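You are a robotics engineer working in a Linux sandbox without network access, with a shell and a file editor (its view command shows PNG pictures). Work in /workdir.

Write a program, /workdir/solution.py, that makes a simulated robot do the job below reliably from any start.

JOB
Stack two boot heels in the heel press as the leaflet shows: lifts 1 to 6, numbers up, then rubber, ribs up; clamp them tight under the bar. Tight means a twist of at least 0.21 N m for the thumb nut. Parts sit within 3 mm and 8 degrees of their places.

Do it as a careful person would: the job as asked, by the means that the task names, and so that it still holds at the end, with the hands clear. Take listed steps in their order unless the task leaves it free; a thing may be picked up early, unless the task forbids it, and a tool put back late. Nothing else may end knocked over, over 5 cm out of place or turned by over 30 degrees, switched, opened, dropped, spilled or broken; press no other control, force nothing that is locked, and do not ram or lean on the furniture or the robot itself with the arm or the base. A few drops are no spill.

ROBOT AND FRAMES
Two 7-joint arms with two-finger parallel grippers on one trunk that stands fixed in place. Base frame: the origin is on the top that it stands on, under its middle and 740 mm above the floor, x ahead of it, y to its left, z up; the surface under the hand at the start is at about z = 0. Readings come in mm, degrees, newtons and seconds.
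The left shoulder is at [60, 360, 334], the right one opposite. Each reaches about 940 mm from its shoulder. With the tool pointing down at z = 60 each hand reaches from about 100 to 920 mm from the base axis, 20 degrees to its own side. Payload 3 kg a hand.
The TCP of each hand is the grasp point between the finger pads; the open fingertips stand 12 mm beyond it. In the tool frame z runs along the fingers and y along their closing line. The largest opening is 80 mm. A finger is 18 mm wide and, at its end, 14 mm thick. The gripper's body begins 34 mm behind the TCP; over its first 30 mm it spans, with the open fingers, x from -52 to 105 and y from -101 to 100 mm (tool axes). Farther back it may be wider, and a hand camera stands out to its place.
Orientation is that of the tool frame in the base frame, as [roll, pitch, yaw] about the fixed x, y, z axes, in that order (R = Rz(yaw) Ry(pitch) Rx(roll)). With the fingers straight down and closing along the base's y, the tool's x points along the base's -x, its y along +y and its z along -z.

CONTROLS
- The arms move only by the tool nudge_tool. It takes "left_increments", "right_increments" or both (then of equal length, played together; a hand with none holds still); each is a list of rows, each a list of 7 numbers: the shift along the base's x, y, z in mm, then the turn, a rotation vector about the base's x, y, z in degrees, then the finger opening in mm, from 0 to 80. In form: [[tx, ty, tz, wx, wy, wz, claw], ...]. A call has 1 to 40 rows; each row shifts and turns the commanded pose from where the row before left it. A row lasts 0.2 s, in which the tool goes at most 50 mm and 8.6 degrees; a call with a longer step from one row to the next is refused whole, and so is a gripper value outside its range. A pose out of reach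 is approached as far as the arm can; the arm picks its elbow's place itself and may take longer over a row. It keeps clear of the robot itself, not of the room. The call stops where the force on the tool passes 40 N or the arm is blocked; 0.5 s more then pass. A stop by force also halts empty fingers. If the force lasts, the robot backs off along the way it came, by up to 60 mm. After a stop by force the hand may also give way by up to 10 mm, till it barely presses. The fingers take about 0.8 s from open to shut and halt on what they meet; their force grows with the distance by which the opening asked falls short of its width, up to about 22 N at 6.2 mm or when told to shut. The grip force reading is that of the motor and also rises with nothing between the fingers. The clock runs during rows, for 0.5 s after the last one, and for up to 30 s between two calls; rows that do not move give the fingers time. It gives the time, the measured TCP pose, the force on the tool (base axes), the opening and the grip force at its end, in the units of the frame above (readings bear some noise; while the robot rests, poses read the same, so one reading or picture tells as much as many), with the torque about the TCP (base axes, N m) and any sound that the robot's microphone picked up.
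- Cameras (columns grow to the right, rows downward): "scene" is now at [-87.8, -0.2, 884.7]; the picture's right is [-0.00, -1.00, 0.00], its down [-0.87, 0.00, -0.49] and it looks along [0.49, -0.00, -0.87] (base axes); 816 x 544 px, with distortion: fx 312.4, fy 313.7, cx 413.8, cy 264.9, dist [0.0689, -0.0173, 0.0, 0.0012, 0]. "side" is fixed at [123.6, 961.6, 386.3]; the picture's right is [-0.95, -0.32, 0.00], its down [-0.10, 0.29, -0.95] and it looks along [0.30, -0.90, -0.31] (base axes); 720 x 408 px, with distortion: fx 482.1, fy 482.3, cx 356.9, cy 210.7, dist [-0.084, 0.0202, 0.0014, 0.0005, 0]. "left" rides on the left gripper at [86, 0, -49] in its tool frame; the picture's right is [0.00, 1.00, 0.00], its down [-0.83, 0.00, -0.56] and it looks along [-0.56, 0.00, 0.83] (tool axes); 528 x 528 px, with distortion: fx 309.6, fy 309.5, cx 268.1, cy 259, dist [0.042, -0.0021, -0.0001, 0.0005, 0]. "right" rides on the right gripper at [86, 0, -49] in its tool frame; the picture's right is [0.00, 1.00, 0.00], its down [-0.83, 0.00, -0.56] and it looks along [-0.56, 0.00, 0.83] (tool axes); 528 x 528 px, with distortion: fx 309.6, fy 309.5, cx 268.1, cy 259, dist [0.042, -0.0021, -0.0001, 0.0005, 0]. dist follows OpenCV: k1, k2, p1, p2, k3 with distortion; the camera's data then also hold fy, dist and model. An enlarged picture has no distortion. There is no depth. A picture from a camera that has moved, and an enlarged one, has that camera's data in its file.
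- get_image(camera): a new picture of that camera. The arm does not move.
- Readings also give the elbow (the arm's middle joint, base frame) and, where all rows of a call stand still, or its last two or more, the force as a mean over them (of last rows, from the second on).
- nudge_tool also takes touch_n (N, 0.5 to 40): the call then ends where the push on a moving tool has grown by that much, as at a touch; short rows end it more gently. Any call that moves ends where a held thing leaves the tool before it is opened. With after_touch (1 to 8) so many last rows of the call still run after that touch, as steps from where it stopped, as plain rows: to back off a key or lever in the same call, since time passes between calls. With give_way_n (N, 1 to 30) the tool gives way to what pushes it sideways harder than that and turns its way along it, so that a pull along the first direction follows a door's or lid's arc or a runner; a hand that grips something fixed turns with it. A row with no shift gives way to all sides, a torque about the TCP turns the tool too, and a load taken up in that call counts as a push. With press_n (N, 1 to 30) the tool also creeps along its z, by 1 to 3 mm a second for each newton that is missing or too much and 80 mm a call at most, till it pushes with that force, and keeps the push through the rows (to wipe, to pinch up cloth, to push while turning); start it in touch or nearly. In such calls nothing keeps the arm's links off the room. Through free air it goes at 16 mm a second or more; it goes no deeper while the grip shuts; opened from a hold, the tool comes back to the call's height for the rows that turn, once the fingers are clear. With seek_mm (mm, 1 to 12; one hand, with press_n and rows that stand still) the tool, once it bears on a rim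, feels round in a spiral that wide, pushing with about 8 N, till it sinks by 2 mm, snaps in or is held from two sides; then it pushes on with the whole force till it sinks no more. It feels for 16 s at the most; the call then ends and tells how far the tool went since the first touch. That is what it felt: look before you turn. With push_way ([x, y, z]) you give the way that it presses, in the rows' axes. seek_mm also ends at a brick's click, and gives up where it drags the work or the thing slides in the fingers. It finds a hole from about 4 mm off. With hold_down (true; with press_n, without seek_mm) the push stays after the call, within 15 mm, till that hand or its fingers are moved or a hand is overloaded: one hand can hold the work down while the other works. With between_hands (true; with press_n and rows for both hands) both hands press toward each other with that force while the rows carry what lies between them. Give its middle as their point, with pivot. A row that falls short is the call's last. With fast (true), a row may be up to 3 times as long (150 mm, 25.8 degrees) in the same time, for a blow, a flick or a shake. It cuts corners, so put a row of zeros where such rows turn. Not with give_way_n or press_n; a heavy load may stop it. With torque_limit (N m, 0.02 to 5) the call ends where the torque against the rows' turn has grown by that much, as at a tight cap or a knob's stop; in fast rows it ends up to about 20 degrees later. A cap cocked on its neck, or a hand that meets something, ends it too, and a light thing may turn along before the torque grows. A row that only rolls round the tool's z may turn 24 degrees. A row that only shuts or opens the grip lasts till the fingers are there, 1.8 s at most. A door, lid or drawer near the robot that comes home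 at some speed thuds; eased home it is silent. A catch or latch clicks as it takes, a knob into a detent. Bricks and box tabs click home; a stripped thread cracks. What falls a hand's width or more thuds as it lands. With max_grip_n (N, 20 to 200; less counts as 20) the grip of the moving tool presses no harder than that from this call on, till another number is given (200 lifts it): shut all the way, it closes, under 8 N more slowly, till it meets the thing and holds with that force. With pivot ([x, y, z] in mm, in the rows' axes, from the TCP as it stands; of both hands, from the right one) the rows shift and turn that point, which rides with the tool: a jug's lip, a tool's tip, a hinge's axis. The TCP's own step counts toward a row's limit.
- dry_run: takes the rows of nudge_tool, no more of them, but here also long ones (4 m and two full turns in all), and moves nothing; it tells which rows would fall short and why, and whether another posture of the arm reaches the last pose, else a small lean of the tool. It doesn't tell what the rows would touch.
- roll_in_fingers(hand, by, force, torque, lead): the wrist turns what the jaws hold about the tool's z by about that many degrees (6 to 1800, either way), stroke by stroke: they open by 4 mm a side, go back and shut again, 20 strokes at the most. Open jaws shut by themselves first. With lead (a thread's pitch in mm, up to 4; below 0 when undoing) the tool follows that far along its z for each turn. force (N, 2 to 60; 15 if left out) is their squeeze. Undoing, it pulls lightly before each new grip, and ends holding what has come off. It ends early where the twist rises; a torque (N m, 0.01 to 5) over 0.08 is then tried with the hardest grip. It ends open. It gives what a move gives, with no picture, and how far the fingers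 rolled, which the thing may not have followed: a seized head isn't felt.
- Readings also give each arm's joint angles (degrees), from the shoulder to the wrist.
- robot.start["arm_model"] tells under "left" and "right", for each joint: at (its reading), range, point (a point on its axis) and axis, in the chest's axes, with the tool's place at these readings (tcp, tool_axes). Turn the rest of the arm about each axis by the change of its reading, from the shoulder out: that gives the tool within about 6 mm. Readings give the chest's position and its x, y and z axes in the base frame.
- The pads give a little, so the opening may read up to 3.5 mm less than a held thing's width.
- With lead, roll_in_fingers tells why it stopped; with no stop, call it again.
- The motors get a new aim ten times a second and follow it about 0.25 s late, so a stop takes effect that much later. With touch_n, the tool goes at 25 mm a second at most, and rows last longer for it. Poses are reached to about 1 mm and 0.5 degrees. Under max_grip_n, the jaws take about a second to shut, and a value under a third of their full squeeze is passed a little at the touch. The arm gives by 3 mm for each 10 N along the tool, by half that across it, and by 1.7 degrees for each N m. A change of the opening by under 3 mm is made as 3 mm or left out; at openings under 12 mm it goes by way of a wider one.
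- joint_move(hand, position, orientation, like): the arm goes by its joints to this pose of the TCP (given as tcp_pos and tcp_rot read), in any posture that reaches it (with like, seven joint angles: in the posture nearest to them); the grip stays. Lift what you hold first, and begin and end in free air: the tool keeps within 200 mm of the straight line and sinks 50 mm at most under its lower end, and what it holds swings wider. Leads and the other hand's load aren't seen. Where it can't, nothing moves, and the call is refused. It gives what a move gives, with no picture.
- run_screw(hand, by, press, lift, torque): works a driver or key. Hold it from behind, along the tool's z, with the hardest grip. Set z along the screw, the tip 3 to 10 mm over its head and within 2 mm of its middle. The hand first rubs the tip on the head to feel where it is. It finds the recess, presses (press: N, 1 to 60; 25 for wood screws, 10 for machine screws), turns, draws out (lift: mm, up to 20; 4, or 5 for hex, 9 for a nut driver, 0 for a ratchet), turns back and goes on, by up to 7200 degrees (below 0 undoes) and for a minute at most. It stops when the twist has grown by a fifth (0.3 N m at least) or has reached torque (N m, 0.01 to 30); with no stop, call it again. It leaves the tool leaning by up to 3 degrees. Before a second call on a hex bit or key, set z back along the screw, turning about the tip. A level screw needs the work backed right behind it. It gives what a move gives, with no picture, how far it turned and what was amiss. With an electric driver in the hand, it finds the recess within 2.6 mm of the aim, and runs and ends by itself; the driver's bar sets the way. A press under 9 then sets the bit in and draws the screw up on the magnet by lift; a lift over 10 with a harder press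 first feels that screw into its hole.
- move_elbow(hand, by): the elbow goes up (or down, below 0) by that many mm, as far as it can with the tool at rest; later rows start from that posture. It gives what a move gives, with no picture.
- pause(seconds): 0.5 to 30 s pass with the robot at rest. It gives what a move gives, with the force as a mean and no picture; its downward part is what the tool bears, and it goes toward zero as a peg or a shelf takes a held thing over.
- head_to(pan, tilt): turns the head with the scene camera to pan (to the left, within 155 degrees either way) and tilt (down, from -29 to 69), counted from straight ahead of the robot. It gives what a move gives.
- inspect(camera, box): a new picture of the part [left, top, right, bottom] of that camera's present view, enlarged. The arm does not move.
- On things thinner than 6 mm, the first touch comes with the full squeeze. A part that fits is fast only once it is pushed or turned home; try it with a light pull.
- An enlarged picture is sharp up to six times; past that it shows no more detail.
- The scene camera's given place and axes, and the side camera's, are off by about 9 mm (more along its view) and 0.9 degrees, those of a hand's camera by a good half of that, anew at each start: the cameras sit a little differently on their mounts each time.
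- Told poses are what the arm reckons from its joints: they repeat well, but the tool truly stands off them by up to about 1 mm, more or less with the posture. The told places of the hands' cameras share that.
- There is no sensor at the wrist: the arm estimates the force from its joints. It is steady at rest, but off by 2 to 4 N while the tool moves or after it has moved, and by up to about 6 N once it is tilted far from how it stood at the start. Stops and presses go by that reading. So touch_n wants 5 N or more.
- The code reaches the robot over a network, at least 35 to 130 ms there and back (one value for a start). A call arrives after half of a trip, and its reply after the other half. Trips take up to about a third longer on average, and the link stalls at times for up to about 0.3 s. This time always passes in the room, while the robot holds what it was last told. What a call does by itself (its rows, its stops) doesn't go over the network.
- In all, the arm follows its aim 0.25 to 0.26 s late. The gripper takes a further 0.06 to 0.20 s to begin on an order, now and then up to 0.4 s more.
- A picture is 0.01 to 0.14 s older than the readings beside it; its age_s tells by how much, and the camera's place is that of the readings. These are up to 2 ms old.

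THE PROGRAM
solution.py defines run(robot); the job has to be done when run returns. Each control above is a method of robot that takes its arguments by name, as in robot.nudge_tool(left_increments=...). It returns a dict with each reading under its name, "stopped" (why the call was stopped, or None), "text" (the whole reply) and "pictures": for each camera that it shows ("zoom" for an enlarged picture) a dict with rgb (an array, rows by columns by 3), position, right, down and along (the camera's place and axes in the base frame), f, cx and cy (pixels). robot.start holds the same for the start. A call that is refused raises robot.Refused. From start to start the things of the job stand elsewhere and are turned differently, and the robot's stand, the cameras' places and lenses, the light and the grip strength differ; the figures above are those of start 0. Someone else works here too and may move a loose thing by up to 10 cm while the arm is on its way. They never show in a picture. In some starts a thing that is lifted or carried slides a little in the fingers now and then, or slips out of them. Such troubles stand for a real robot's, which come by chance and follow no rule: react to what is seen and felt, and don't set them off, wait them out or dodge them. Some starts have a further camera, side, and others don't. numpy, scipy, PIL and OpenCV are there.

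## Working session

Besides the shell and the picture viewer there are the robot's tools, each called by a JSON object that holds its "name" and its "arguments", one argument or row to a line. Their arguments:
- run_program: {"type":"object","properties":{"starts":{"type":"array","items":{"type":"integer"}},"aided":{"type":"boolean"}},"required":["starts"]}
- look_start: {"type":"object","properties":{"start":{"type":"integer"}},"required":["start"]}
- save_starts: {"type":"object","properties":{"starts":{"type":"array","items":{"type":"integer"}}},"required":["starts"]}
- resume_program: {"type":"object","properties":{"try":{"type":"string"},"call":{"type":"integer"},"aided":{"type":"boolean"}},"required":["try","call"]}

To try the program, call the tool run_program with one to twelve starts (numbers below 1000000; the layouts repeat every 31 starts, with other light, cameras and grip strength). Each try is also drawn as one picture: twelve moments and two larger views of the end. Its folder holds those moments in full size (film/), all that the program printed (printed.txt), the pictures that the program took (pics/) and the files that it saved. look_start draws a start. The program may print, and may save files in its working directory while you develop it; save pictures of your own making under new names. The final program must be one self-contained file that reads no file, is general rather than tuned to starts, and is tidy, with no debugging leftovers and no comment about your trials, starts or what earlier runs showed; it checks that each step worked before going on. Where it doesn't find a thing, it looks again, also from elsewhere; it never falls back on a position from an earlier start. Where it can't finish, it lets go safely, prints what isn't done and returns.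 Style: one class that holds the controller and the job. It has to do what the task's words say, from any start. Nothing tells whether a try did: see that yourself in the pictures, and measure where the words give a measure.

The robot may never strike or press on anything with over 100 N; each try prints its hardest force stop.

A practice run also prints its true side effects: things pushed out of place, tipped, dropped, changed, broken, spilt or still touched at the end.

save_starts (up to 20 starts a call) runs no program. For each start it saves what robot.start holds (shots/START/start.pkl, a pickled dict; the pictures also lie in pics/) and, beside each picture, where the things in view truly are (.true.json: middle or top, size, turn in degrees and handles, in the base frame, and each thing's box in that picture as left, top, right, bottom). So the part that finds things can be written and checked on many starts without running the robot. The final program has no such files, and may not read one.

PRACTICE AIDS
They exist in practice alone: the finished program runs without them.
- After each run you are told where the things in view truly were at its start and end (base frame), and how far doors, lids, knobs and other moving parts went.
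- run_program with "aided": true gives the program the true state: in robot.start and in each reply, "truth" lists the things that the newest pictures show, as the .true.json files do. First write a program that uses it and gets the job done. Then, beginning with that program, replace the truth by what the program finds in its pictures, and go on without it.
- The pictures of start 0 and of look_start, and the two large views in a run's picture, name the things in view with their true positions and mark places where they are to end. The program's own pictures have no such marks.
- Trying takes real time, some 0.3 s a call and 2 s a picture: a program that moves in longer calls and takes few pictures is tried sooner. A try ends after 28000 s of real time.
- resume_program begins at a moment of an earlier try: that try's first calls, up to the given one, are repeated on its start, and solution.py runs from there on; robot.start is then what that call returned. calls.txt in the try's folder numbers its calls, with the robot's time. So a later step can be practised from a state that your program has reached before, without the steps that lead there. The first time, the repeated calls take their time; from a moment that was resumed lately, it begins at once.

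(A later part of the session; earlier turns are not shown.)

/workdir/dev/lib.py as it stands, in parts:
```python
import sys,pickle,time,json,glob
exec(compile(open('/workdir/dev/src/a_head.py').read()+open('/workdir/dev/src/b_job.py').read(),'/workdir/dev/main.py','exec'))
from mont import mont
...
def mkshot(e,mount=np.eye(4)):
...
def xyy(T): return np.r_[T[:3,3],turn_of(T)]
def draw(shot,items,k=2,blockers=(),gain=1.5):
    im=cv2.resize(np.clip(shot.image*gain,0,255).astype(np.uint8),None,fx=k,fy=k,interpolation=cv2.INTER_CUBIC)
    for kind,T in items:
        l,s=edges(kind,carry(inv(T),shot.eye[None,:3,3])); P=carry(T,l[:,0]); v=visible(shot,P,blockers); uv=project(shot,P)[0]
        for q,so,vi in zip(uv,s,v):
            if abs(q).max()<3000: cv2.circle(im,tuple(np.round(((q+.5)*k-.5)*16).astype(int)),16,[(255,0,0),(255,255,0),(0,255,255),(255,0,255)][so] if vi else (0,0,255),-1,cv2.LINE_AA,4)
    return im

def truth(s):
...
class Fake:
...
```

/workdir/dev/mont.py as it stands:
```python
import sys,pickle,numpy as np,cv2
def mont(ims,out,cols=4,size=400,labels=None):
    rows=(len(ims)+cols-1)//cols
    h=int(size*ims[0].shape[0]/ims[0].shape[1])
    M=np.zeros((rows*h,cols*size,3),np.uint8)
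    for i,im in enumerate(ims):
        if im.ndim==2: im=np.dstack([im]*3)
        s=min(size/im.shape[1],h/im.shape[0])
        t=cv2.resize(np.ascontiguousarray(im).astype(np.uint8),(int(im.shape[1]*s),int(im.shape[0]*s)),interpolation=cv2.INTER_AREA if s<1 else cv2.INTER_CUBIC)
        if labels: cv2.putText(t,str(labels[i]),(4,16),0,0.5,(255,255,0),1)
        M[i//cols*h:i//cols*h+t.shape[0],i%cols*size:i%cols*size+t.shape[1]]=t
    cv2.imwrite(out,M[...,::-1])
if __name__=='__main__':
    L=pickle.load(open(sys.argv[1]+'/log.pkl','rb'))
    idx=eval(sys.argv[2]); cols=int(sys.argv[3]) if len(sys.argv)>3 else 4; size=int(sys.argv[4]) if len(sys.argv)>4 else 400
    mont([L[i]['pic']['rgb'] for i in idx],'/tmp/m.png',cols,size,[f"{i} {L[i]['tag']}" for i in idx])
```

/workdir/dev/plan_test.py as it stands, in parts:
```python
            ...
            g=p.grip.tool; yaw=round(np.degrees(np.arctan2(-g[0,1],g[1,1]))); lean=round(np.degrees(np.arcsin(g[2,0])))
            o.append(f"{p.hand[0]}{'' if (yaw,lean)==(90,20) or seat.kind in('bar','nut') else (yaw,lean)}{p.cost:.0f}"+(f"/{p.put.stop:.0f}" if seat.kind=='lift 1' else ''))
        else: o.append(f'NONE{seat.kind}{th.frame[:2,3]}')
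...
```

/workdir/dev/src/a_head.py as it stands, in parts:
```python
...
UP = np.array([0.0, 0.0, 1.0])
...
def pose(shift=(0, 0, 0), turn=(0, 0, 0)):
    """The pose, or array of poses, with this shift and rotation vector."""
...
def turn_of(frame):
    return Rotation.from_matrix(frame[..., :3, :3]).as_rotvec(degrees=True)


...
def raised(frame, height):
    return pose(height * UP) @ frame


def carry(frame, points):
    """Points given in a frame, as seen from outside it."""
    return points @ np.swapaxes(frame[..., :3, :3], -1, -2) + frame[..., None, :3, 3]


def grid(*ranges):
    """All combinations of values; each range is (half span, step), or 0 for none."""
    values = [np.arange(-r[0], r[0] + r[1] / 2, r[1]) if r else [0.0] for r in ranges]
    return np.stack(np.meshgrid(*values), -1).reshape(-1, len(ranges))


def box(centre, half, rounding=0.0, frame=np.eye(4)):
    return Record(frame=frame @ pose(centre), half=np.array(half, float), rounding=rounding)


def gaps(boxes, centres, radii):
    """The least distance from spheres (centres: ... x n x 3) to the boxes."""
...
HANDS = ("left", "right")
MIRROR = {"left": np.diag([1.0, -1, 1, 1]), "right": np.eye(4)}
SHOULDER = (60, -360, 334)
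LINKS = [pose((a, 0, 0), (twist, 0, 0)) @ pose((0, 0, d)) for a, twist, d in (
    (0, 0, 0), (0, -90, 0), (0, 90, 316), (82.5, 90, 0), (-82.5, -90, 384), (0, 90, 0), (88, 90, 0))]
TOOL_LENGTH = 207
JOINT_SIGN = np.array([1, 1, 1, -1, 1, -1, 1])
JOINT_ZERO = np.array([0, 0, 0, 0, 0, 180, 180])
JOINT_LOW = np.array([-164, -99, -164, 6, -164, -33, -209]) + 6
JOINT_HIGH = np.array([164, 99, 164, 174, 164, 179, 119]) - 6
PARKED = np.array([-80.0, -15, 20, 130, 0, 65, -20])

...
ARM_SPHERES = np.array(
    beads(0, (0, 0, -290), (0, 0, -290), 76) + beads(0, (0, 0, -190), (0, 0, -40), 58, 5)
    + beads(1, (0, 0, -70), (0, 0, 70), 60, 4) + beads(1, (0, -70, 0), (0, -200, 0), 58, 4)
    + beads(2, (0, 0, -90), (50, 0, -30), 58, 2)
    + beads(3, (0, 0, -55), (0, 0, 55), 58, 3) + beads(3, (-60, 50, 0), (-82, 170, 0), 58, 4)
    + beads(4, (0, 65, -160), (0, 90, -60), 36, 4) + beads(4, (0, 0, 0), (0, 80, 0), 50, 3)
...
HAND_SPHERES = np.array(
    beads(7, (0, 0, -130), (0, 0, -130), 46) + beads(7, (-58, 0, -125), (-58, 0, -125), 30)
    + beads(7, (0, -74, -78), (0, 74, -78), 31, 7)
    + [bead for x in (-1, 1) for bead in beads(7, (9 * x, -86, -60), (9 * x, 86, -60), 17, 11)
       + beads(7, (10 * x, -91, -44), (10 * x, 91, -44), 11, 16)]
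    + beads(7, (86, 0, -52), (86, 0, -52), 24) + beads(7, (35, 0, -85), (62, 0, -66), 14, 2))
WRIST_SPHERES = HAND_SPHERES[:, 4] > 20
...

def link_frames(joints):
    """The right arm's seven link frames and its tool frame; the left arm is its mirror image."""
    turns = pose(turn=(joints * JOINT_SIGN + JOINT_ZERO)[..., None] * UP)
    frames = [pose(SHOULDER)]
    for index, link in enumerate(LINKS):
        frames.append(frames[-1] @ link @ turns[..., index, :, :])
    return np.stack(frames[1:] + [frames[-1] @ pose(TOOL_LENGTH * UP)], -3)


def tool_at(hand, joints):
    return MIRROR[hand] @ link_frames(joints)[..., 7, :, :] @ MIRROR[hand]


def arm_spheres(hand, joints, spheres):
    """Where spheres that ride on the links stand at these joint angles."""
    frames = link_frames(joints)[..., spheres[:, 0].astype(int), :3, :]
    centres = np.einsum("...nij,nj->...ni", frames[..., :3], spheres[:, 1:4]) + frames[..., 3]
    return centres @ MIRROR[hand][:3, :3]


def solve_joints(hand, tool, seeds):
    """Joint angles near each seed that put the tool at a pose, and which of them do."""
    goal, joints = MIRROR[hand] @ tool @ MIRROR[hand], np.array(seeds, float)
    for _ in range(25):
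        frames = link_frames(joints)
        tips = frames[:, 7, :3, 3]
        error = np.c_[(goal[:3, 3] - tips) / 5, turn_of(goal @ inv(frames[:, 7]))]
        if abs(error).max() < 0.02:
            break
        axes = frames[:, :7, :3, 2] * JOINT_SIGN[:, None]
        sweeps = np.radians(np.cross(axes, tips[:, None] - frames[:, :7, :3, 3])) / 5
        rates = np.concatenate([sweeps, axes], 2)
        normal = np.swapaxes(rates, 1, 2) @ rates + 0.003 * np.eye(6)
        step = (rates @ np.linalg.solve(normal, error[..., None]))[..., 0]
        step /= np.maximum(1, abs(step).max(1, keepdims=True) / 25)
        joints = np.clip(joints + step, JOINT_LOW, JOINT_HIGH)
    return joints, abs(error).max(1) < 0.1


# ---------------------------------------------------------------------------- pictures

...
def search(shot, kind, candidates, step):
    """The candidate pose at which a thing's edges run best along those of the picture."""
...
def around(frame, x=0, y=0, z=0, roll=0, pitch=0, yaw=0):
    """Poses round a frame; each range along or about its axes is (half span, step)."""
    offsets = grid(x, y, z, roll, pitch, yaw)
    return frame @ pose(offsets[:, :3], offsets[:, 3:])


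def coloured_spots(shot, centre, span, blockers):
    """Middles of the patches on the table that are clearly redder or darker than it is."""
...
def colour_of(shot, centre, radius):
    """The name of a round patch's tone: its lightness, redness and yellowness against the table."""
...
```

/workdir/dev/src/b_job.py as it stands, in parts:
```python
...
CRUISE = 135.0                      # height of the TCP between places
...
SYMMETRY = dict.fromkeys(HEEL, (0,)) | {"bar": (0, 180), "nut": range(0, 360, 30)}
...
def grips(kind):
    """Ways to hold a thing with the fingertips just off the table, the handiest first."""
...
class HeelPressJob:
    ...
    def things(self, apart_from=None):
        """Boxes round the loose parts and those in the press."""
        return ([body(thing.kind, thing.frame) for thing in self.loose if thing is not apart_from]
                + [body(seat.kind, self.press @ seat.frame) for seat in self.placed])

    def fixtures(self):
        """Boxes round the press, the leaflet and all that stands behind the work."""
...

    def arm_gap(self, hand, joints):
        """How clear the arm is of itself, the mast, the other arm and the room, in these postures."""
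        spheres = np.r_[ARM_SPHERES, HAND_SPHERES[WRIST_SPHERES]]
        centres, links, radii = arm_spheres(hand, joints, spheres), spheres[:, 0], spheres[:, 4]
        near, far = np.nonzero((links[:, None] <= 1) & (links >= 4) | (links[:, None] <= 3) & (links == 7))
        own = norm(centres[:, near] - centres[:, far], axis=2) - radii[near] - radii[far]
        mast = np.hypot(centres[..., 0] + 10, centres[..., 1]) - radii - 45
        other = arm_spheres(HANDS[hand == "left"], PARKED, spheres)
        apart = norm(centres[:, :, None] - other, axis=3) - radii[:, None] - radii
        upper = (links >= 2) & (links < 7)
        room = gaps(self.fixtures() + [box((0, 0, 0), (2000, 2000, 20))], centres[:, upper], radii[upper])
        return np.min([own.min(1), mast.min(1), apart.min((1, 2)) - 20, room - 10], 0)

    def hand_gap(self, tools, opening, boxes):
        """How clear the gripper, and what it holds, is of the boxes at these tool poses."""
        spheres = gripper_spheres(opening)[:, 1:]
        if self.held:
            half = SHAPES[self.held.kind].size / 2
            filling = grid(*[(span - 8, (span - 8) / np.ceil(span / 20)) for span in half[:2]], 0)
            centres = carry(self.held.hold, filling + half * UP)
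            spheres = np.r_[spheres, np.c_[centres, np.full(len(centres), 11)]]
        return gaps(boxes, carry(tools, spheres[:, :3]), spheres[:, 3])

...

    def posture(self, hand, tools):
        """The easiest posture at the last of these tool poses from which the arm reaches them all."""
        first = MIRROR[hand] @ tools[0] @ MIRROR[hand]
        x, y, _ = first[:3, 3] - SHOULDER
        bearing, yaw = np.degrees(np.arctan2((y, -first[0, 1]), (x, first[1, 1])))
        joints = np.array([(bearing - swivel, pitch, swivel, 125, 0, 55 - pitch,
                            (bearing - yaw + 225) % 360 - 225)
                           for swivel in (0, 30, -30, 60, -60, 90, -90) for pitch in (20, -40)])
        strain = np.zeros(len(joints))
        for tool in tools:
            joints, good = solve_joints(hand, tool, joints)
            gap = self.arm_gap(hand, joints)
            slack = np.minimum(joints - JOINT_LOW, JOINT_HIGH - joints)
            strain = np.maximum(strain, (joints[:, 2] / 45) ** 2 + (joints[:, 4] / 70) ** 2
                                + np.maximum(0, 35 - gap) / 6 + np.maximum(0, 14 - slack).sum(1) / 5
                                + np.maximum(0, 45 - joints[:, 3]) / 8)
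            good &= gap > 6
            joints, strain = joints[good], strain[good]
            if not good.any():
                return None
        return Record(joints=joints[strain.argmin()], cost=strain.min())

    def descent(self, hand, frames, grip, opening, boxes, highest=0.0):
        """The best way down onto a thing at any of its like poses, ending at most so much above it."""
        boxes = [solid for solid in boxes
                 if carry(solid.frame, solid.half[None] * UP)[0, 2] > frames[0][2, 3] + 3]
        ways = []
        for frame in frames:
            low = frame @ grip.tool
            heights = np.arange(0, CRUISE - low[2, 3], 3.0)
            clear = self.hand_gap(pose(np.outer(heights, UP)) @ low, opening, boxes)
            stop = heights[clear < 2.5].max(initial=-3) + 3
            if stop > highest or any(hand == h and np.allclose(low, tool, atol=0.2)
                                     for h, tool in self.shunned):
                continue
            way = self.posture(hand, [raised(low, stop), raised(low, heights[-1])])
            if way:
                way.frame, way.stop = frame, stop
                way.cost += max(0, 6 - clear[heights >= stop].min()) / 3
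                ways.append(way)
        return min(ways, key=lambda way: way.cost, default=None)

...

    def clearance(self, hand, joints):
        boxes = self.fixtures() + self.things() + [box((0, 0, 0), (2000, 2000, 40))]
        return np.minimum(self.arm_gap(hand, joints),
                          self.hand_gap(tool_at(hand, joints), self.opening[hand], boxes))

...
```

```bash
cd /workdir/dev; cat kin.py; python3 - <<'EOF'
import pickle
s=pickle.load(open('/workdir/shots/0/start.pkl','rb'))
for h in ('left','right'):
    m=s['arm_model'][h]
    print(h, m if len(str(m))<2500 else str(m)[:2500])
EOF
```

```text
import numpy as np
from scipy.spatial.transform import Rotation as Rot
LINK_A = (0, 0, 0, 82.5, -82.5, 0, 88)
LINK_D = (0, 0, 316, 0, 384, 0, 0)
LINK_TWIST = (0, -1, 1, 1, -1, 1, 1)
TOOL_LENGTH = 207
JOINT_SIGN = np.array([1, 1, 1, -1, 1, -1, 1])
JOINT_ZERO = np.array([0, 0, 0, 0, 0, 180, 180])
RANGE=np.array([[-164.0, 164.0], [-99.0, 99.0], [-164.0, 164.0], [6.0, 174.0], [-164.0, 164.0], [-33.0, 179.0], [-209.0, 119.0]])
SH={'left':np.array([60,360,334.]),'right':np.array([60,-360,334.])}
MIR={'left':np.array([1,-1,1.]),'right':np.ones(3)}
def link_turn(i, angle):
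    c, s, t = np.cos(angle), np.sin(angle), LINK_TWIST[i]
    R = np.zeros(np.shape(angle) + (3, 3))
    R[..., 0, 0], R[..., 0, 1] = c, -s
    if t:
        R[..., 2, 0], R[..., 2, 1], R[..., 1, 2] = t * s, t * c, -t
    else:
        R[..., 1, 0], R[..., 1, 1], R[..., 2, 2] = s, c, 1
    return R
def frames(hand, joints):
    q = np.radians(np.asarray(joints) * JOINT_SIGN + JOINT_ZERO)
    R, p, out = np.broadcast_to(np.diag(MIR[hand]), q.shape[:-1] + (3, 3)), SH[hand], []
    for i in range(7):
        p = p + R[..., 0] * LINK_A[i]
        R = R @ link_turn(i, q[..., i])
        p = p + R[..., 2] * LINK_D[i]
        out.append((R, p))
    out.append((R * MIR[hand], p + R[..., 2] * TOOL_LENGTH))
    return out
def ik(hand, R, p, step=3):
    m=MIR[hand]
    R7 = m[:,None]*R*m; p7=(p-SH[hand])*m-R7[:,2]*TOOL_LENGTH
    q7=np.radians(np.arange(*RANGE[6],step)+180)
    R6=R7@link_turn(6,q7).transpose(0,2,1)
    w=p7-88*R6[...,0]
    upper,fore=np.hypot(316,82.5),np.hypot(384,82.5)
    with np.errstate(invalid='ignore'):
        q4=np.arccos((upper**2+fore**2-(w**2).sum(1))/(2*upper*fore))-np.pi-np.arctan(82.5/316)-np.arctan(82.5/384)
        # shoulder seen from the wrist, frame 5 with q5=0
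        v4=np.einsum('nji,j->ni',link_turn(3,q4),[-82.5,0,-316])-[-82.5,384,0]
        v6=np.einsum('nji,nj->ni',R6,-w)
        half=np.arccos(v4[:,1]/np.hypot(v6[:,0],v6[:,1]))
    out=[]
    for s in(1,-1):
        q6=np.arctan2(v6[:,0],v6[:,1])+s*half
        v5=np.einsum('nij,nj->ni',link_turn(5,q6),v6)
        q5=-np.arctan2(v5[:,1]/v4[:,0],v5[:,0]/v4[:,0])
        R3=R6@(link_turn(3,q4)@link_turn(4,q5)@link_turn(5,q6)).transpose(0,2,1)
        for t in(1,-1):
            out.append(np.c_[np.arctan2(t*R3[:,1,2],t*R3[:,0,2]),t*np.arccos(np.clip(R3[:,2,2],-1,1)),np.arctan2(t*R3[:,2,1],-t*R3[:,2,0]),q4,q5,q6,q7])
    J=(np.degrees(np.vstack(out))-JOINT_ZERO)*JOINT_SIGN
    mid=RANGE.mean(1); J=(J-mid+180)%360-180+mid
    return J[((J>=RANGE[:,0])&(J<=RANGE[:,1])).all(1)]
if __name__=='__main__':
    import pickle
    for s in range(3):
        d=pickle.load(open(f'../shots/{s}/start.pkl','rb'))
        for h in SH:
            R,p=frames(h,d[h+'_joint angles'])[-1]; print(np.round(p-d[h+'_tcp_pos'],1),np.round(Rot.from_matrix(R).as_euler('xyz',degrees=True),1))
            J=ik(h,R,p); print(len(J),abs(frames(h,J)[-1][1]-p).max() if len(J) else None, abs(J-d[h+'_joint angles']).max(1).min() if len(J) else None)
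    for e in pickle.load(open('../runs/004_start0/log.pkl','rb'))[::6]:
        st=e['state'];R,p=frames('right',st['right_joint angles'])[-1]; print(np.round(p-st['right_tcp_pos'],1),np.round(Rot.from_matrix(R@Rot.from_euler('xyz',st['right_tcp_rot'],degrees=True).as_matrix().T).as_rotvec(degrees=True),2))
left {'at': [-17.73, -19.48, -0.42, 145.44, -0.17, 54.04, -18.03], 'range': [[-164.0, 164.0], [-99.0, 99.0], [-164.0, 164.0], [6.0, 174.0], [-164.0, 164.0], [-33.0, 179.0], [-209.0, 119.0]], 'point': [[60.0, 360.0, 0.0], [60.0, 360.0, 0.0], [-40.4, 327.9, 298.0], [33.5, 352.2, 325.5], [375.1, 463.6, 166.7], [375.1, 463.6, 166.7], [458.8, 490.8, 59.7]], 'axis': [[0.0, 0.0, -1.0], [-0.3045, 0.9525, 0.0], [0.3176, 0.1015, -0.9428], [-0.311, 0.9504, -0.0024], [-0.7697, -0.2504, 0.5873], [-0.3094, 0.9509, -0.0001], [0.0, 0.0001, 1.0]], 'slides': [False, False, False, False, False, False, False], 'tcp': [458.8, 490.8, -40.3], 'tool_axes': [[-1.0, 0.0002, 0.0], [0.0002, 1.0, -0.0001], [0.0, -0.0001, -1.0]]}
right {'at': [29.48, 28.75, 5.5, 85.28, -2.88, 66.12, 35.48], 'range': [[-164.0, 164.0], [-99.0, 99.0], [-164.0, 164.0], [6.0, 174.0], [-164.0, 164.0], [-33.0, 179.0], [-209.0, 119.0]], 'point': [[60.0, -360.0, 0.0], [60.0, -360.0, 0.0], [192.3, -285.2, 277.1], [251.1, -242.9, 237.6], [566.6, -23.1, 157.3], [566.6, -23.1, 157.3], [638.2, 27.9, 50.3]], 'axis': [[0.0, 0.0, 1.0], [-0.4921, 0.8705, 0.0], [0.4188, 0.2367, 0.8767], [-0.563, 0.8252, 0.0461], [0.7445, 0.5307, -0.4051], [-0.5803, 0.8144, 0.0002], [-0.0004, 0.0, -1.0]], 'slides': [False, False, False, False, False, False, False], 'tcp': [638.2, 27.9, -49.7], 'tool_axes': [[-1.0, 0.0001, 0.0004], [0.0001, 1.0, 0.0], [-0.0004, 0.0, -1.0]]}
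```

```bash
cd /workdir/dev; python3 - <<'EOF'
from lib import *
import matplotlib
EOF
python3 - <<'EOF'
import sys; sys.path.insert(0,'/workdir/dev')
from lib import *
for n in range(31):
    T=truth(n); p=[f for k,f in T if k=='press'][0]
    near=[(k,f[:2,3].round().tolist(),round(turn_of(f)[2])) for k,f in T if k!='press' and norm(f[:2,3]-(60,360))<215]
    print(n,p[:2,3],round(turn_of(p)[2]),len(T),near)
EOF
```

```text
0 [232.  97.] -98 16 [('lift 1', [211.0, 397.0], -77), ('lift 4', [223.0, 281.0], -90)]
1 [262. 305.] -87 16 [('lift 1', [149.0, 510.0], -128)]
2 [262. 102.] -103 16 [('lift 1', [205.0, 416.0], -93), ('lift 4', [224.0, 288.0], -54)]
3 [230. 288.] -89 16 [('lift 1', [156.0, 509.0], -94)]
4 [253.  90.] -96 16 [('lift 1', [198.0, 412.0], -110), ('lift 4', [215.0, 281.0], -107)]
5 [226. 108.] -119 16 [('lift 1', [184.0, 382.0], -119), ('lift 4', [188.0, 280.0], -109)]
6 [272. 312.] -86 16 [('lift 1', [140.0, 510.0], -118)]
7 [239. 292.] -93 16 []
8 [228. 109.] -94 16 [('lift 1', [205.0, 377.0], -120), ('lift 4', [252.0, 280.0], -90)]
9 [257. 297.] -76 16 [('lift 1', [147.0, 517.0], -114), ('lift 2', [125.0, 195.0], -83)]
10 [244. 401.] -101 16 [('lift 2', [208.0, 233.0], -95)]
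11 [198.  68.] -89 16 [('lift 1', [70.0, 209.0], -96), ('lift 4', [155.0, 246.0], -108), ('lift 5', [259.0, 358.0], -116)]
12 [261.  97.] -88 16 [('lift 1', [178.0, 403.0], -74), ('lift 4', [148.0, 239.0], -97), ('lift 5', [257.0, 314.0], -79)]
13 [246. 100.] -97 16 [('lift 1', [182.0, 394.0], -115), ('lift 4', [138.0, 179.0], -101)]
14 [220.  89.] -89 16 [('lift 1', [205.0, 376.0], -56), ('lift 4', [177.0, 255.0], -95), ('lift 5', [254.0, 286.0], -115)]
15 [223. 104.] -97 16 [('lift 1', [170.0, 295.0], -88), ('lift 4', [249.0, 285.0], -94)]
16 [257.  98.] -83 16 [('lift 1', [213.0, 363.0], -64), ('lift 4', [133.0, 224.0], -110)]
17 [221. 312.] -103 16 [('lift 1', [140.0, 550.0], -99)]
18 [223.  91.] -93 16 [('lift 1', [245.0, 374.0], -76), ('lift 4', [212.0, 264.0], -72)]
19 [235. 293.] -104 16 [('lift 4', [182.0, 496.0], -112)]
20 [245. 299.] -97 16 [('lift 1', [135.0, 531.0], -105)]
21 [255. 289.] -89 16 [('lift 1', [159.0, 515.0], -130), ('lift 2', [156.0, 173.0], -85)]
22 [247. 200.] -91 16 [('lift 4', [239.0, 388.0], -91)]
23 [227. 115.] -93 16 [('lift 1', [229.0, 368.0], -110), ('lift 4', [235.0, 279.0], -91)]
24 [219. 299.] -87 16 [('lift 1', [131.0, 489.0], -89)]
25 [243. 117.] -92 16 [('lift 1', [228.0, 409.0], -76)]
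26 [240. 107.] -80 16 [('lift 1', [209.0, 376.0], -116), ('lift 4', [206.0, 286.0], -81)]
27 [233. 309.] -78 16 [('lift 4', [201.0, 505.0], -114)]
28 [254.  88.] -76 16 [('lift 1', [229.0, 364.0], -112), ('lift 4', [196.0, 268.0], -98)]
29 [233.  86.] -83 16 [('lift 1', [213.0, 365.0], -90), ('lift 4', [229.0, 294.0], -83)]
30 [238. 411.] -100 16 [('lift 3', [124.0, 215.0], -88)]Traceback (most recent call last):
  File "<stdin>", line 2, in <module>
ModuleNotFoundError: No module named 'matplotlib'
```

```bash
cd /workdir/dev; python3 - <<'EOF'
import re
s=open('src/a_head.py').read()
a=s.index('def link_frames(joints):'); b=s.index('def tool_at(')
s=s[:a]+'''def link_step(index, angles):
    """A link's frame, seen from the link before it, at these angles about its own z."""
    return LINKS[index] @ pose(turn=np.multiply.outer(angles, UP))


def link_frames(joints):
    """The right arm's seven link frames and its tool frame; the left arm is its mirror image."""
    frames = [pose(SHOULDER)]
    for index, angles in enumerate((joints * JOINT_SIGN + JOINT_ZERO).T):
        frames.append(frames[-1] @ link_step(index, angles))
    return np.stack(frames[1:] + [frames[-1] @ pose(TOOL_LENGTH * UP)], -3)


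'''+s[b:]
a=s.index('def solve_joints('); b=s.index('# ---------------------------------------------------------------------------- pictures')
s=s[:a]+'''def solve_joints(hand, tool):
    """All postures that put the tool at a pose, for every few degrees of the last joint."""
    flange = inv(pose(SHOULDER)) @ MIRROR[hand] @ tool @ MIRROR[hand] @ pose(-TOOL_LENGTH * UP)
    seventh, branch = grid((180, 3), (1, 2)).T
    wrist = flange @ inv(link_step(6, seventh))
    shoulder = inv(wrist)[:, :3, 3]
    bends = np.arange(-180.0, -27)
    forearm = inv(LINKS[2] @ link_step(3, bends) @ LINKS[4])[:, :3, 3]
    fourth, across, along = (np.interp(norm(shoulder, axis=1), norm(forearm, axis=1), values, 0, 0)
                             for values in (bends, forearm[:, 0], forearm[:, 2]))
    cosine = along / np.hypot(*shoulder[:, :2].T)
    sixth = np.degrees(np.arctan2(*shoulder[:, :2].T) + branch * np.arccos(np.clip(cosine, -1, 1)))
    x, y, _ = carry(link_step(5, sixth), shoulder[:, None])[:, 0].T * across
    fifth = np.degrees(np.arctan2(-y, x))
    upper = wrist @ inv(link_step(3, fourth) @ link_step(4, fifth) @ link_step(5, sixth))
    angles = np.c_[Rotation.from_matrix(upper[:, :3, :3]).as_euler("ZYZ", degrees=True),
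                   fourth, fifth, sixth, seventh][abs(cosine) < 1]
    angles = np.r_[angles, angles * (1, -1, 1, 1, 1, 1, 1) + (180, 0, 180, 0, 0, 0, 0)]
    joints = ((angles - JOINT_ZERO) * JOINT_SIGN - JOINT_LOW) % 360 + JOINT_LOW
    return joints[(joints < JOINT_HIGH).all(1)]


'''+s[b:]
s=s.replace('''JOINT_LOW = np.array([-164, -99, -164, 6, -164, -33, -209]) + 6
JOINT_HIGH = np.array([164, 99, 164, 174, 164, 179, 119]) - 6
PARKED = np.array([-80.0, -15, 20, 130, 0, 65, -20])''','''JOINT_LOW = np.array([-164, -99, -164, 6, -164, -33, -209]) + 4
JOINT_HIGH = np.array([164, 99, 164, 174, 164, 179, 119]) - 4
PARKED = np.array([(turn, -12, -60 - turn, 130, 0, 62, -20.0) for turn in (-80, -35, 10, -125)])''')
open('src/a_head.py','w').write(s)
EOF
cat > t.py <<'EOF'
from lib import *
rng=np.random.default_rng(0)
for i in range(6):
    q=rng.uniform(JOINT_LOW,JOINT_HIGH); q[3]=max(q[3],35); h=HANDS[i%2]; T=tool_at(h,q)
    t=time.time(); J=solve_joints(h,T); t=time.time()-t
    print(len(J),abs(tool_at(h,J)-T).max() if len(J) else None,abs(J-q).max(1).min() if len(J) else None,round(t,4))
for p in PARKED: print(xyy(tool_at('left',p)))
EOF
python3 t.py
```

```text
54 0.01681989376186266 46.23383456171598 0.0021
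29 0.010486895783856198 11.840424008932615 0.0015
14 0.0059676740630720815 3.1034676052995707 0.0013
81 0.008458935017159774 0.867308408393626 0.0013
54 0.005782631168415264 6.522504900737545 0.0011
68 0.011599357298678115 0.036607780819707614 0.0013
[ 297.87  777.94  339.89   61.08 -165.89   -4.11]
[303.75 774.57 336.6  -59.93 167.05  -7.09]
[310.99 766.82 281.14 -58.99 167.45 -21.24]
[ 288.33  780.88  289.06   58.91 -156.98   -5.67]
```

```bash
cd /workdir/dev; python3 - <<'EOF'
s=open('src/a_head.py').read()
s=s.replace('"""All postures that put the tool at a pose, for every few degrees of the last joint."""','"""Postures some degrees apart that put the tool at a pose, found by sweeping the last joint."""')
s=s.replace("grid((180, 3), (1, 2)).T","grid((180, 0.75), (1, 2)).T")
s=s.replace('''    return joints[(joints < JOINT_HIGH).all(1)]
''','''    joints = joints[(joints < JOINT_HIGH).all(1)]
    return joints[np.unique(joints[:, ::2] // 14, axis=0, return_index=True)[1]]
''')
open('src/a_head.py','w').write(s)

s=open('src/b_job.py').read()
a=s.index('    def arm_gap('); b=s.index('    def hand_gap(')
s=s[:a]+'''    def arm_gap(self, hand, joints, others):
        """How clear the arm is of itself, the mast, the room and the other arm: a row for each of
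        its postures, a column for each of the other arm's."""
        spheres = np.r_[ARM_SPHERES, HAND_SPHERES[WRIST_SPHERES]]
        centres, links, radii = arm_spheres(hand, joints, spheres), spheres[:, 0], spheres[:, 4]
        near, far = np.nonzero((links[:, None] <= 1) & (links >= 4) | (links[:, None] <= 3) & (links == 7))
        own = norm(centres[:, near] - centres[:, far], axis=2) - radii[near] - radii[far]
        mast = np.hypot(centres[..., 0] + 10, centres[..., 1]) - radii - 45
        upper = (links >= 2) & (links < 7)
        room = gaps(self.fixtures() + [box((0, 0, 0), (2000, 2000, 20))], centres[:, upper], radii[upper])
        apart = [(cdist(centres.reshape(-1, 3), other) - radii).min(1).reshape(-1, len(radii)) - radii
                 for other in arm_spheres(OTHER[hand], others, spheres)]
        return np.minimum(np.min([own.min(1), mast.min(1), room - 10], 0), np.min(apart, 2) - 8).T

'''+s[b:]
a=s.index('    def posture('); b=s.index('    def descent(')
s=s[:a]+'''    def strain(self, hand, joints):
        """How awkward each posture is, with the other arm parked in each of its ways."""
        gap = self.arm_gap(hand, joints, PARKED)
        slack = np.minimum(joints - JOINT_LOW, JOINT_HIGH - joints)
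        awkward = ((joints[:, 2] / 55) ** 2 + (joints[:, 4] / 70) ** 2
                   + np.maximum(0, 14 - slack).sum(1) / 6 + np.maximum(0, 45 - joints[:, 3]) / 8)
        return np.where(gap > 6, awkward[:, None] + np.maximum(0, 35 - gap) / 6, np.inf)

    def posture(self, hand, high, low=None):
        """The easiest posture at a tool pose from which the arm also gets down to a lower one,
        and its cost, for each way of parking the other arm; None if there is none."""
        joints = solve_joints(hand, high)
        below = joints if low is None else solve_joints(hand, low)
        if not (len(joints) and len(below)):
            return None
        changes = cdist(joints, below)
        costs = np.maximum(self.strain(hand, joints), self.strain(hand, below)[changes.argmin(1)])
        costs += np.maximum(0, changes.min(1, keepdims=True) - 35) / 5
        if costs.min() < 20:
            return Record(joints=joints[costs.argmin(0)], costs=costs.min(0))

'''+s[b:]
a=s.index('    def descent('); b=s.index('    def clearance(')
s=s[:a]+'''    def descents(self, hand, frames, grip, opening, boxes, highest=0.0):
        """The ways down onto a thing at any of its like poses, ending at most so much above it."""
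        boxes = [solid for solid in boxes
                 if carry(solid.frame, solid.half[None] * UP)[0, 2] > frames[0][2, 3] + 3]
        ways = []
        for frame in frames:
            low = frame @ grip.tool
            heights = np.arange(0, CRUISE - low[2, 3], 3.0)
            clear = self.hand_gap(pose(np.outer(heights, UP)) @ low, opening, boxes)
            stop = heights[clear < 2.5].max(initial=-3) + 3
            if stop > highest or any(hand == h and np.allclose(low, tool, atol=0.2)
                                     for h, tool in self.shunned):
                continue
            if way := self.posture(hand, raised(low, heights[-1]), raised(low, stop)):
                way.frame, way.stop = frame, stop
                way.costs += max(0, 6 - clear[heights >= stop].min()) / 3
                ways.append(way)
        return ways

    def plan(self, thing, goal, entry=0.0):
        """The best hand, grip and postures to take a thing to a goal, or None."""
        turns = pose(turn=np.outer(SYMMETRY[thing.kind], UP))
        boxes, best = self.fixtures() + self.things(apart_from=thing), Record(cost=np.inf)
        highest = max(0.0, entry - 15 - goal[2, 3])
        for grip, hand in product(grips(thing.kind), HANDS):
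            if grip.cost >= best.cost:
                break
            picks = self.descents(hand, thing.frame @ turns, grip, grip.width + 12, boxes)
            puts = picks and self.descents(hand, goal @ turns, grip, grip.width + 5, boxes, highest)
            for pick, put in product(picks, puts):
                costs = grip.cost + pick.costs + put.costs + 0.3 * np.arange(len(PARKED))
                if costs.min() < best.cost:
                    best = Record(hand=hand, grip=grip, pick=pick, put=put, cost=costs.min(),
                                  parking=costs.argmin())
        return best if best.cost < np.inf else None

'''+s[b:]
open('src/b_job.py','w').write(s)
s=open('src/a_head.py').read()
s=s.replace('from scipy.spatial.transform','from scipy.spatial.distance import cdist\nfrom scipy.spatial.transform')
s=s.replace('MIRROR = {','OTHER = {"left": "right", "right": "left"}\nMIRROR = {')
open('src/a_head.py','w').write(s)
s=open('plan_test.py').read()
s=s.replace('''{p.cost:.0f}"''','''{p.cost:.0f}{'abcd'[p.parking] if p.parking else ''}"''')
open('plan_test.py','w').write(s)
EOF
python3 t.py; time python3 plan_test.py "[0,11,24,30]"
```

```text
81 0.016336461635432897 6.624963511656176 0.0048
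48 0.010703285118665917 0.02004243470395295 0.0038
19 0.0056719717340456555 0.5964480918368054 0.0035
53 0.00921137655802795 7.617308408393626 0.0035
68 0.0067221304576037255 6.522504900737545 0.0034
53 0.011599357298678115 0.036607780819707614 0.0036
[ 297.87  777.94  339.89   61.08 -165.89   -4.11]
[303.75 774.57 336.6  -59.93 167.05  -7.09]
[310.99 766.82 281.14 -58.99 167.45 -21.24]
[ 288.33  780.88  289.06   58.91 -156.98   -5.67]
0 [232.  97.] NONElift 1[211. 397.] r1/18 l(90, 30)2 r1 l(90, 30)2 l1 l1 r(0, 10)6 l(90, 30)3 l2 r1 NONElift 6[465. 262.] r1 l1 r1 r1 r0 6
11 [198.  68.] r(0, 30)16/3 l1/18 l(0, 30)8 r(180, 20)3c l(90, 30)3 l(90, 30)7 l1 r(0, 20)10 r2c r1 l1 r1 r(90, 10)2 l1 NONEbar[308.  67.] r2 r0 8
24 [219. 299.] NONElift 1[131. 489.] r1/18 r1 NONElift 2[337. 488.] NONElift 3[496. 557.] r(90, 30)2 r1 NONElift 4[234. 493.] NONElift 5[363. 609.] NONElift 5[477. 225.] NONElift 6[476. 103.] NONElift 6[466. 461.] NONErubber[463. 372.] r1 NONEbar[375. 315.] r0 NONEnut[409. 309.] 8
30 [238. 411.] l(180, 30)10/24 r(90, 30)2c/0 r(90, 30)2c l(90, 30)9 l(180, 30)10 r(90, 30)6c r(90, 30)2c l(180, 30)13 l(180, 30)10 r(90, 30)4c r(90, 30)3c l(180, 30)10 l(90, -10)22 r(90, 30)3c NONEbar[342. 398.] NONEnut[428. 421.] l11 11
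real	0m32.375s
user	0m32.285s
sys	0m0.182s
```

```bash
cd /workdir/dev; cat > leaf.py <<'EOF'
from lib import *
out={}; ims=[]
for n in range(31):
    st=Fake(n).start; p=dict(st['pictures']['scene'])
    K=np.array([[p['f'],0,p['cx']],[0,p['fy'],p['cy']],[0,0,1]]); K2=K.copy(); K2[1,1]=p['f']
    p['rgb']=cv2.undistort(p['rgb'],K,np.array(p['dist'],float),None,K2)
    shot=mkshot(dict(pic=p,state=st,cam='scene'))
    T=truth(n); press=[f for k,f in T if k=='press'][0]
    guess = pose((540, press[1, 3], 4), -90 * UP)
    L=search(shot, "leaflet", around(guess, (180, 5), (110, 5), yaw=(4, 2)), 4)
    out[n]=L; mx=max([f[0,3] for k,f in T if abs(f[1,3]-L[1,3])<230])
    print(n,(L[:2,3]-press[:2,3]),L[0,3],mx,len([1 for k,f in T if k=='nut']))
    im=draw(shot,[('leaflet',L)],k=1); ims.append(im[:330])
pickle.dump(out,open('leaf.pkl','wb')); mont(ims,'/tmp/m.png',4,480,list(range(31)))
EOF
python3 leaf.py
```

```text
0 [328.  30.] 560.0 465.0 0
1 [283. -50.] 545.0 498.0 0
2 [283. -10.] 545.0 468.0 0
3 [335.  40.] 565.0 465.0 0
4 [322.  -5.] 575.0 482.0 0
5 [ 319. -135.] 545.0 482.0 0
6 [298.  45.] 570.0 471.0 0
7 [311.  50.] 550.0 473.0 0
8 [322.  -5.] 550.0 460.0 0
9 [308.   0.] 565.0 472.0 0
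10 [281. -15.] 525.0 482.0 0
11 [277. -45.] 475.0 434.0 0
12 [299. -10.] 560.0 475.0 0
13 [324.  25.] 570.0 466.0 0
14 [315. 115.] 535.0 481.0 0
15 [ 317. -100.] 540.0 485.0 0
16 [313.   5.] 570.0 464.0 0
17 [344. -50.] 565.0 499.0 0
18 [347.  15.] 570.0 486.0 0
19 [295. -20.] 530.0 479.0 0
20 [315. -95.] 560.0 466.0 0
21 [295.  95.] 550.0 481.0 0
22 [278.   0.] 525.0 467.0 1
23 [348. -25.] 575.0 478.0 0
24 [326. -20.] 545.0 477.0 0
25 [312. -45.] 555.0 490.0 0
26 [340.  55.] 580.0 490.0 0
27 [302.  10.] 535.0 479.0 0
28 [306. -55.] 560.0 495.0 0
29 [287. -95.] 520.0 438.0 0
30 [342. -50.] 580.0 474.0 0
```

View /tmp/m.png

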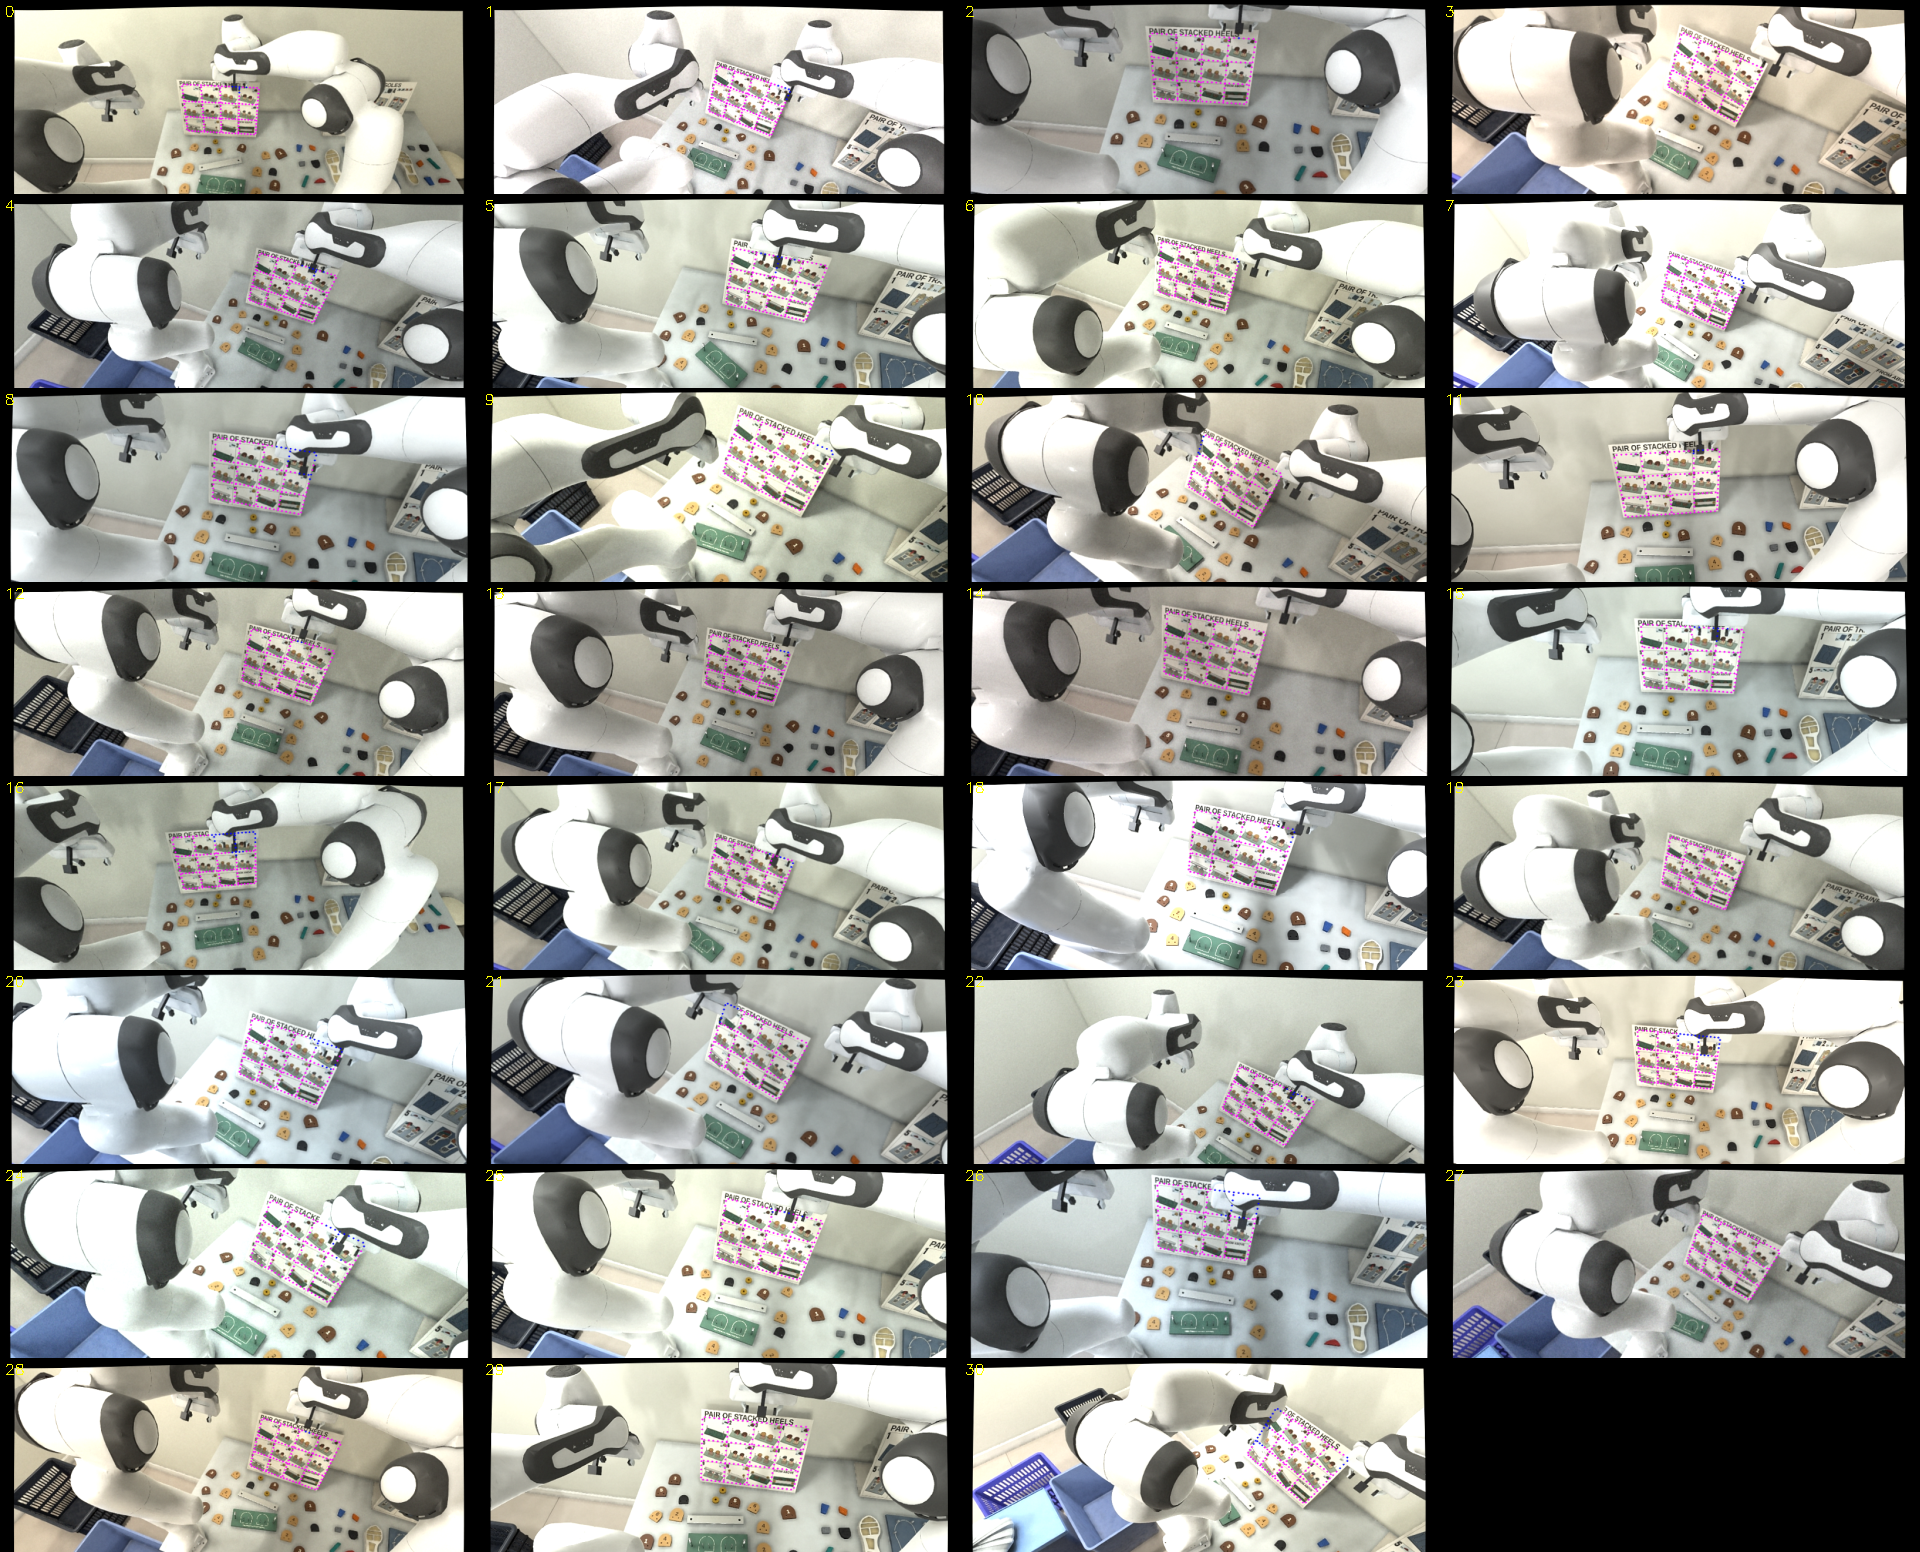

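```bash
cd /workdir/dev; cat > nutpos.py <<'EOF'
from lib import *
out={}
for n in range(31):
    st=Fake(n).start; p=dict(st['pictures']['scene'])
    K=np.array([[p['f'],0,p['cx']],[0,p['fy'],p['cy']],[0,0,1]]); K2=K.copy(); K2[1,1]=p['f']
    p['rgb']=cv2.undistort(p['rgb'],K,np.array(p['dist'],float),None,K2)
    shot=mkshot(dict(pic=p,state=st,cam='scene'))
    T=truth(n); press=[f for k,f in T if k=='press'][0]; bar=[f for k,f in T if k=='bar'][0]
    S=coloured_spots(shot,press[:3,3]+(200,0,0),200,[])
    P=np.array([f[:3,3] for k,f in T if k not in('nut',)])
    d=cdist(S,P); ok=d.min(1)<28; off=np.median(P[d.argmin(1)[ok]]-S[ok],0)
    N=[s+off for s in S[~ok] if s[0]<press[0,3]+280 and colour_of(shot,s+9*UP,10)=='yellow']
    out[n]=N; print(n,off[:2],[(x-press[:3,3])[:2].round().tolist() for x in N],'bar',(bar-press)[:2,3])
pickle.dump(out,open('nuts.pkl','wb'))
EOF
python3 nutpos.py
```

```text
0 [  0.  -13.5] [[210.0, 22.0], [272.0, 48.0]] bar [124.  12.]
1 [ 9. 14.] [[159.0, -10.0], [215.0, 6.0]] bar [ 95. -13.]
2 [ 9.5 -4.5] [[244.0, -8.0], [178.0, 2.0]] bar [106.  -2.]
3 [ 12. -13.] [[214.0, -5.0], [268.0, 7.0]] bar [97. 11.]
4 [-22.  -4.] [[250.0, 2.0], [194.0, 36.0]] bar [115.  20.]
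5 [ 5. -6.] [[213.0, 6.0], [283.0, 30.0]] bar [140. -20.]
6 [ -9.5 -14.5] [[226.0, -14.0], [172.0, 6.0]] bar [104. -17.]
7 [  0. -11.] [[204.0, -11.0], [254.0, 5.0]] bar [107.   3.]
8 [-5. -5.] [[199.0, -21.0], [263.0, -9.0]] bar [135. -31.]
9 [  2. -10.] [[178.0, -18.0], [248.0, -12.0]] bar [117.  20.]
10 [21. -3.] [[255.0, -19.0], [203.0, 9.0]] bar [118. -19.]
11 [11. 11.] [[247.0, -13.0], [193.0, -5.0]] bar [110.  -1.]
12 [1.5 2. ] [[230.0, 22.0], [168.0, 32.0]] bar [85.  0.]
13 [ -1.5 -12. ] [[200.0, -14.0], [254.0, 30.0]] bar [100. -16.]
14 [8. 0.] [[204.0, -4.0]] bar [129.  23.]
15 [15.  5.] [[285.0, -17.0], [215.0, 1.0]] bar [129.  -2.]
16 [-11. -14.] [[241.0, 4.0], [191.0, 16.0]] bar [114.   4.]
17 [ -5. -16.] [[225.0, 4.0]] bar [120. -33.]
18 [-10.   7.] [[200.0, 3.0], [264.0, 25.0]] bar [121.  24.]
19 [22.  13.5] [[260.0, 22.0], [214.0, 32.0]] bar [125.  23.]
20 [-9. 21.] [[183.0, 11.0], [243.0, 17.0]] bar [110.   9.]
21 [4.5 1.5] [[240.0, 14.0], [192.0, 24.0]] bar [120.  -7.]
22 [12.5 -2. ] [[230.0, -14.0], [178.0, 4.0]] bar [114. -10.]
23 [-11.  -3.] [[219.0, -3.0]] bar [144. -24.]
24 [  3. -18.] [[225.0, 2.0], [281.0, 10.0]] bar [156.  16.]
25 [6. 9.] [[250.0, -13.0], [184.0, -9.0]] bar [117. -13.]
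26 [-13.   1.] [[201.0, -15.0], [263.0, 9.0]] bar [120.  -3.]
27 [8. 9.] [[260.0, -25.0], [208.0, -15.0]] bar [132. -10.]
28 [-1. -9.] [[177.0, -13.0], [265.0, 53.0]] bar [116.  20.]
29 [ 7. 11.] [[257.0, 17.0], [205.0, 39.0]] bar [109.  26.]
30 [-24.  -8.] [[242.0, -18.0], [176.0, 4.0]] bar [104. -13.]
```

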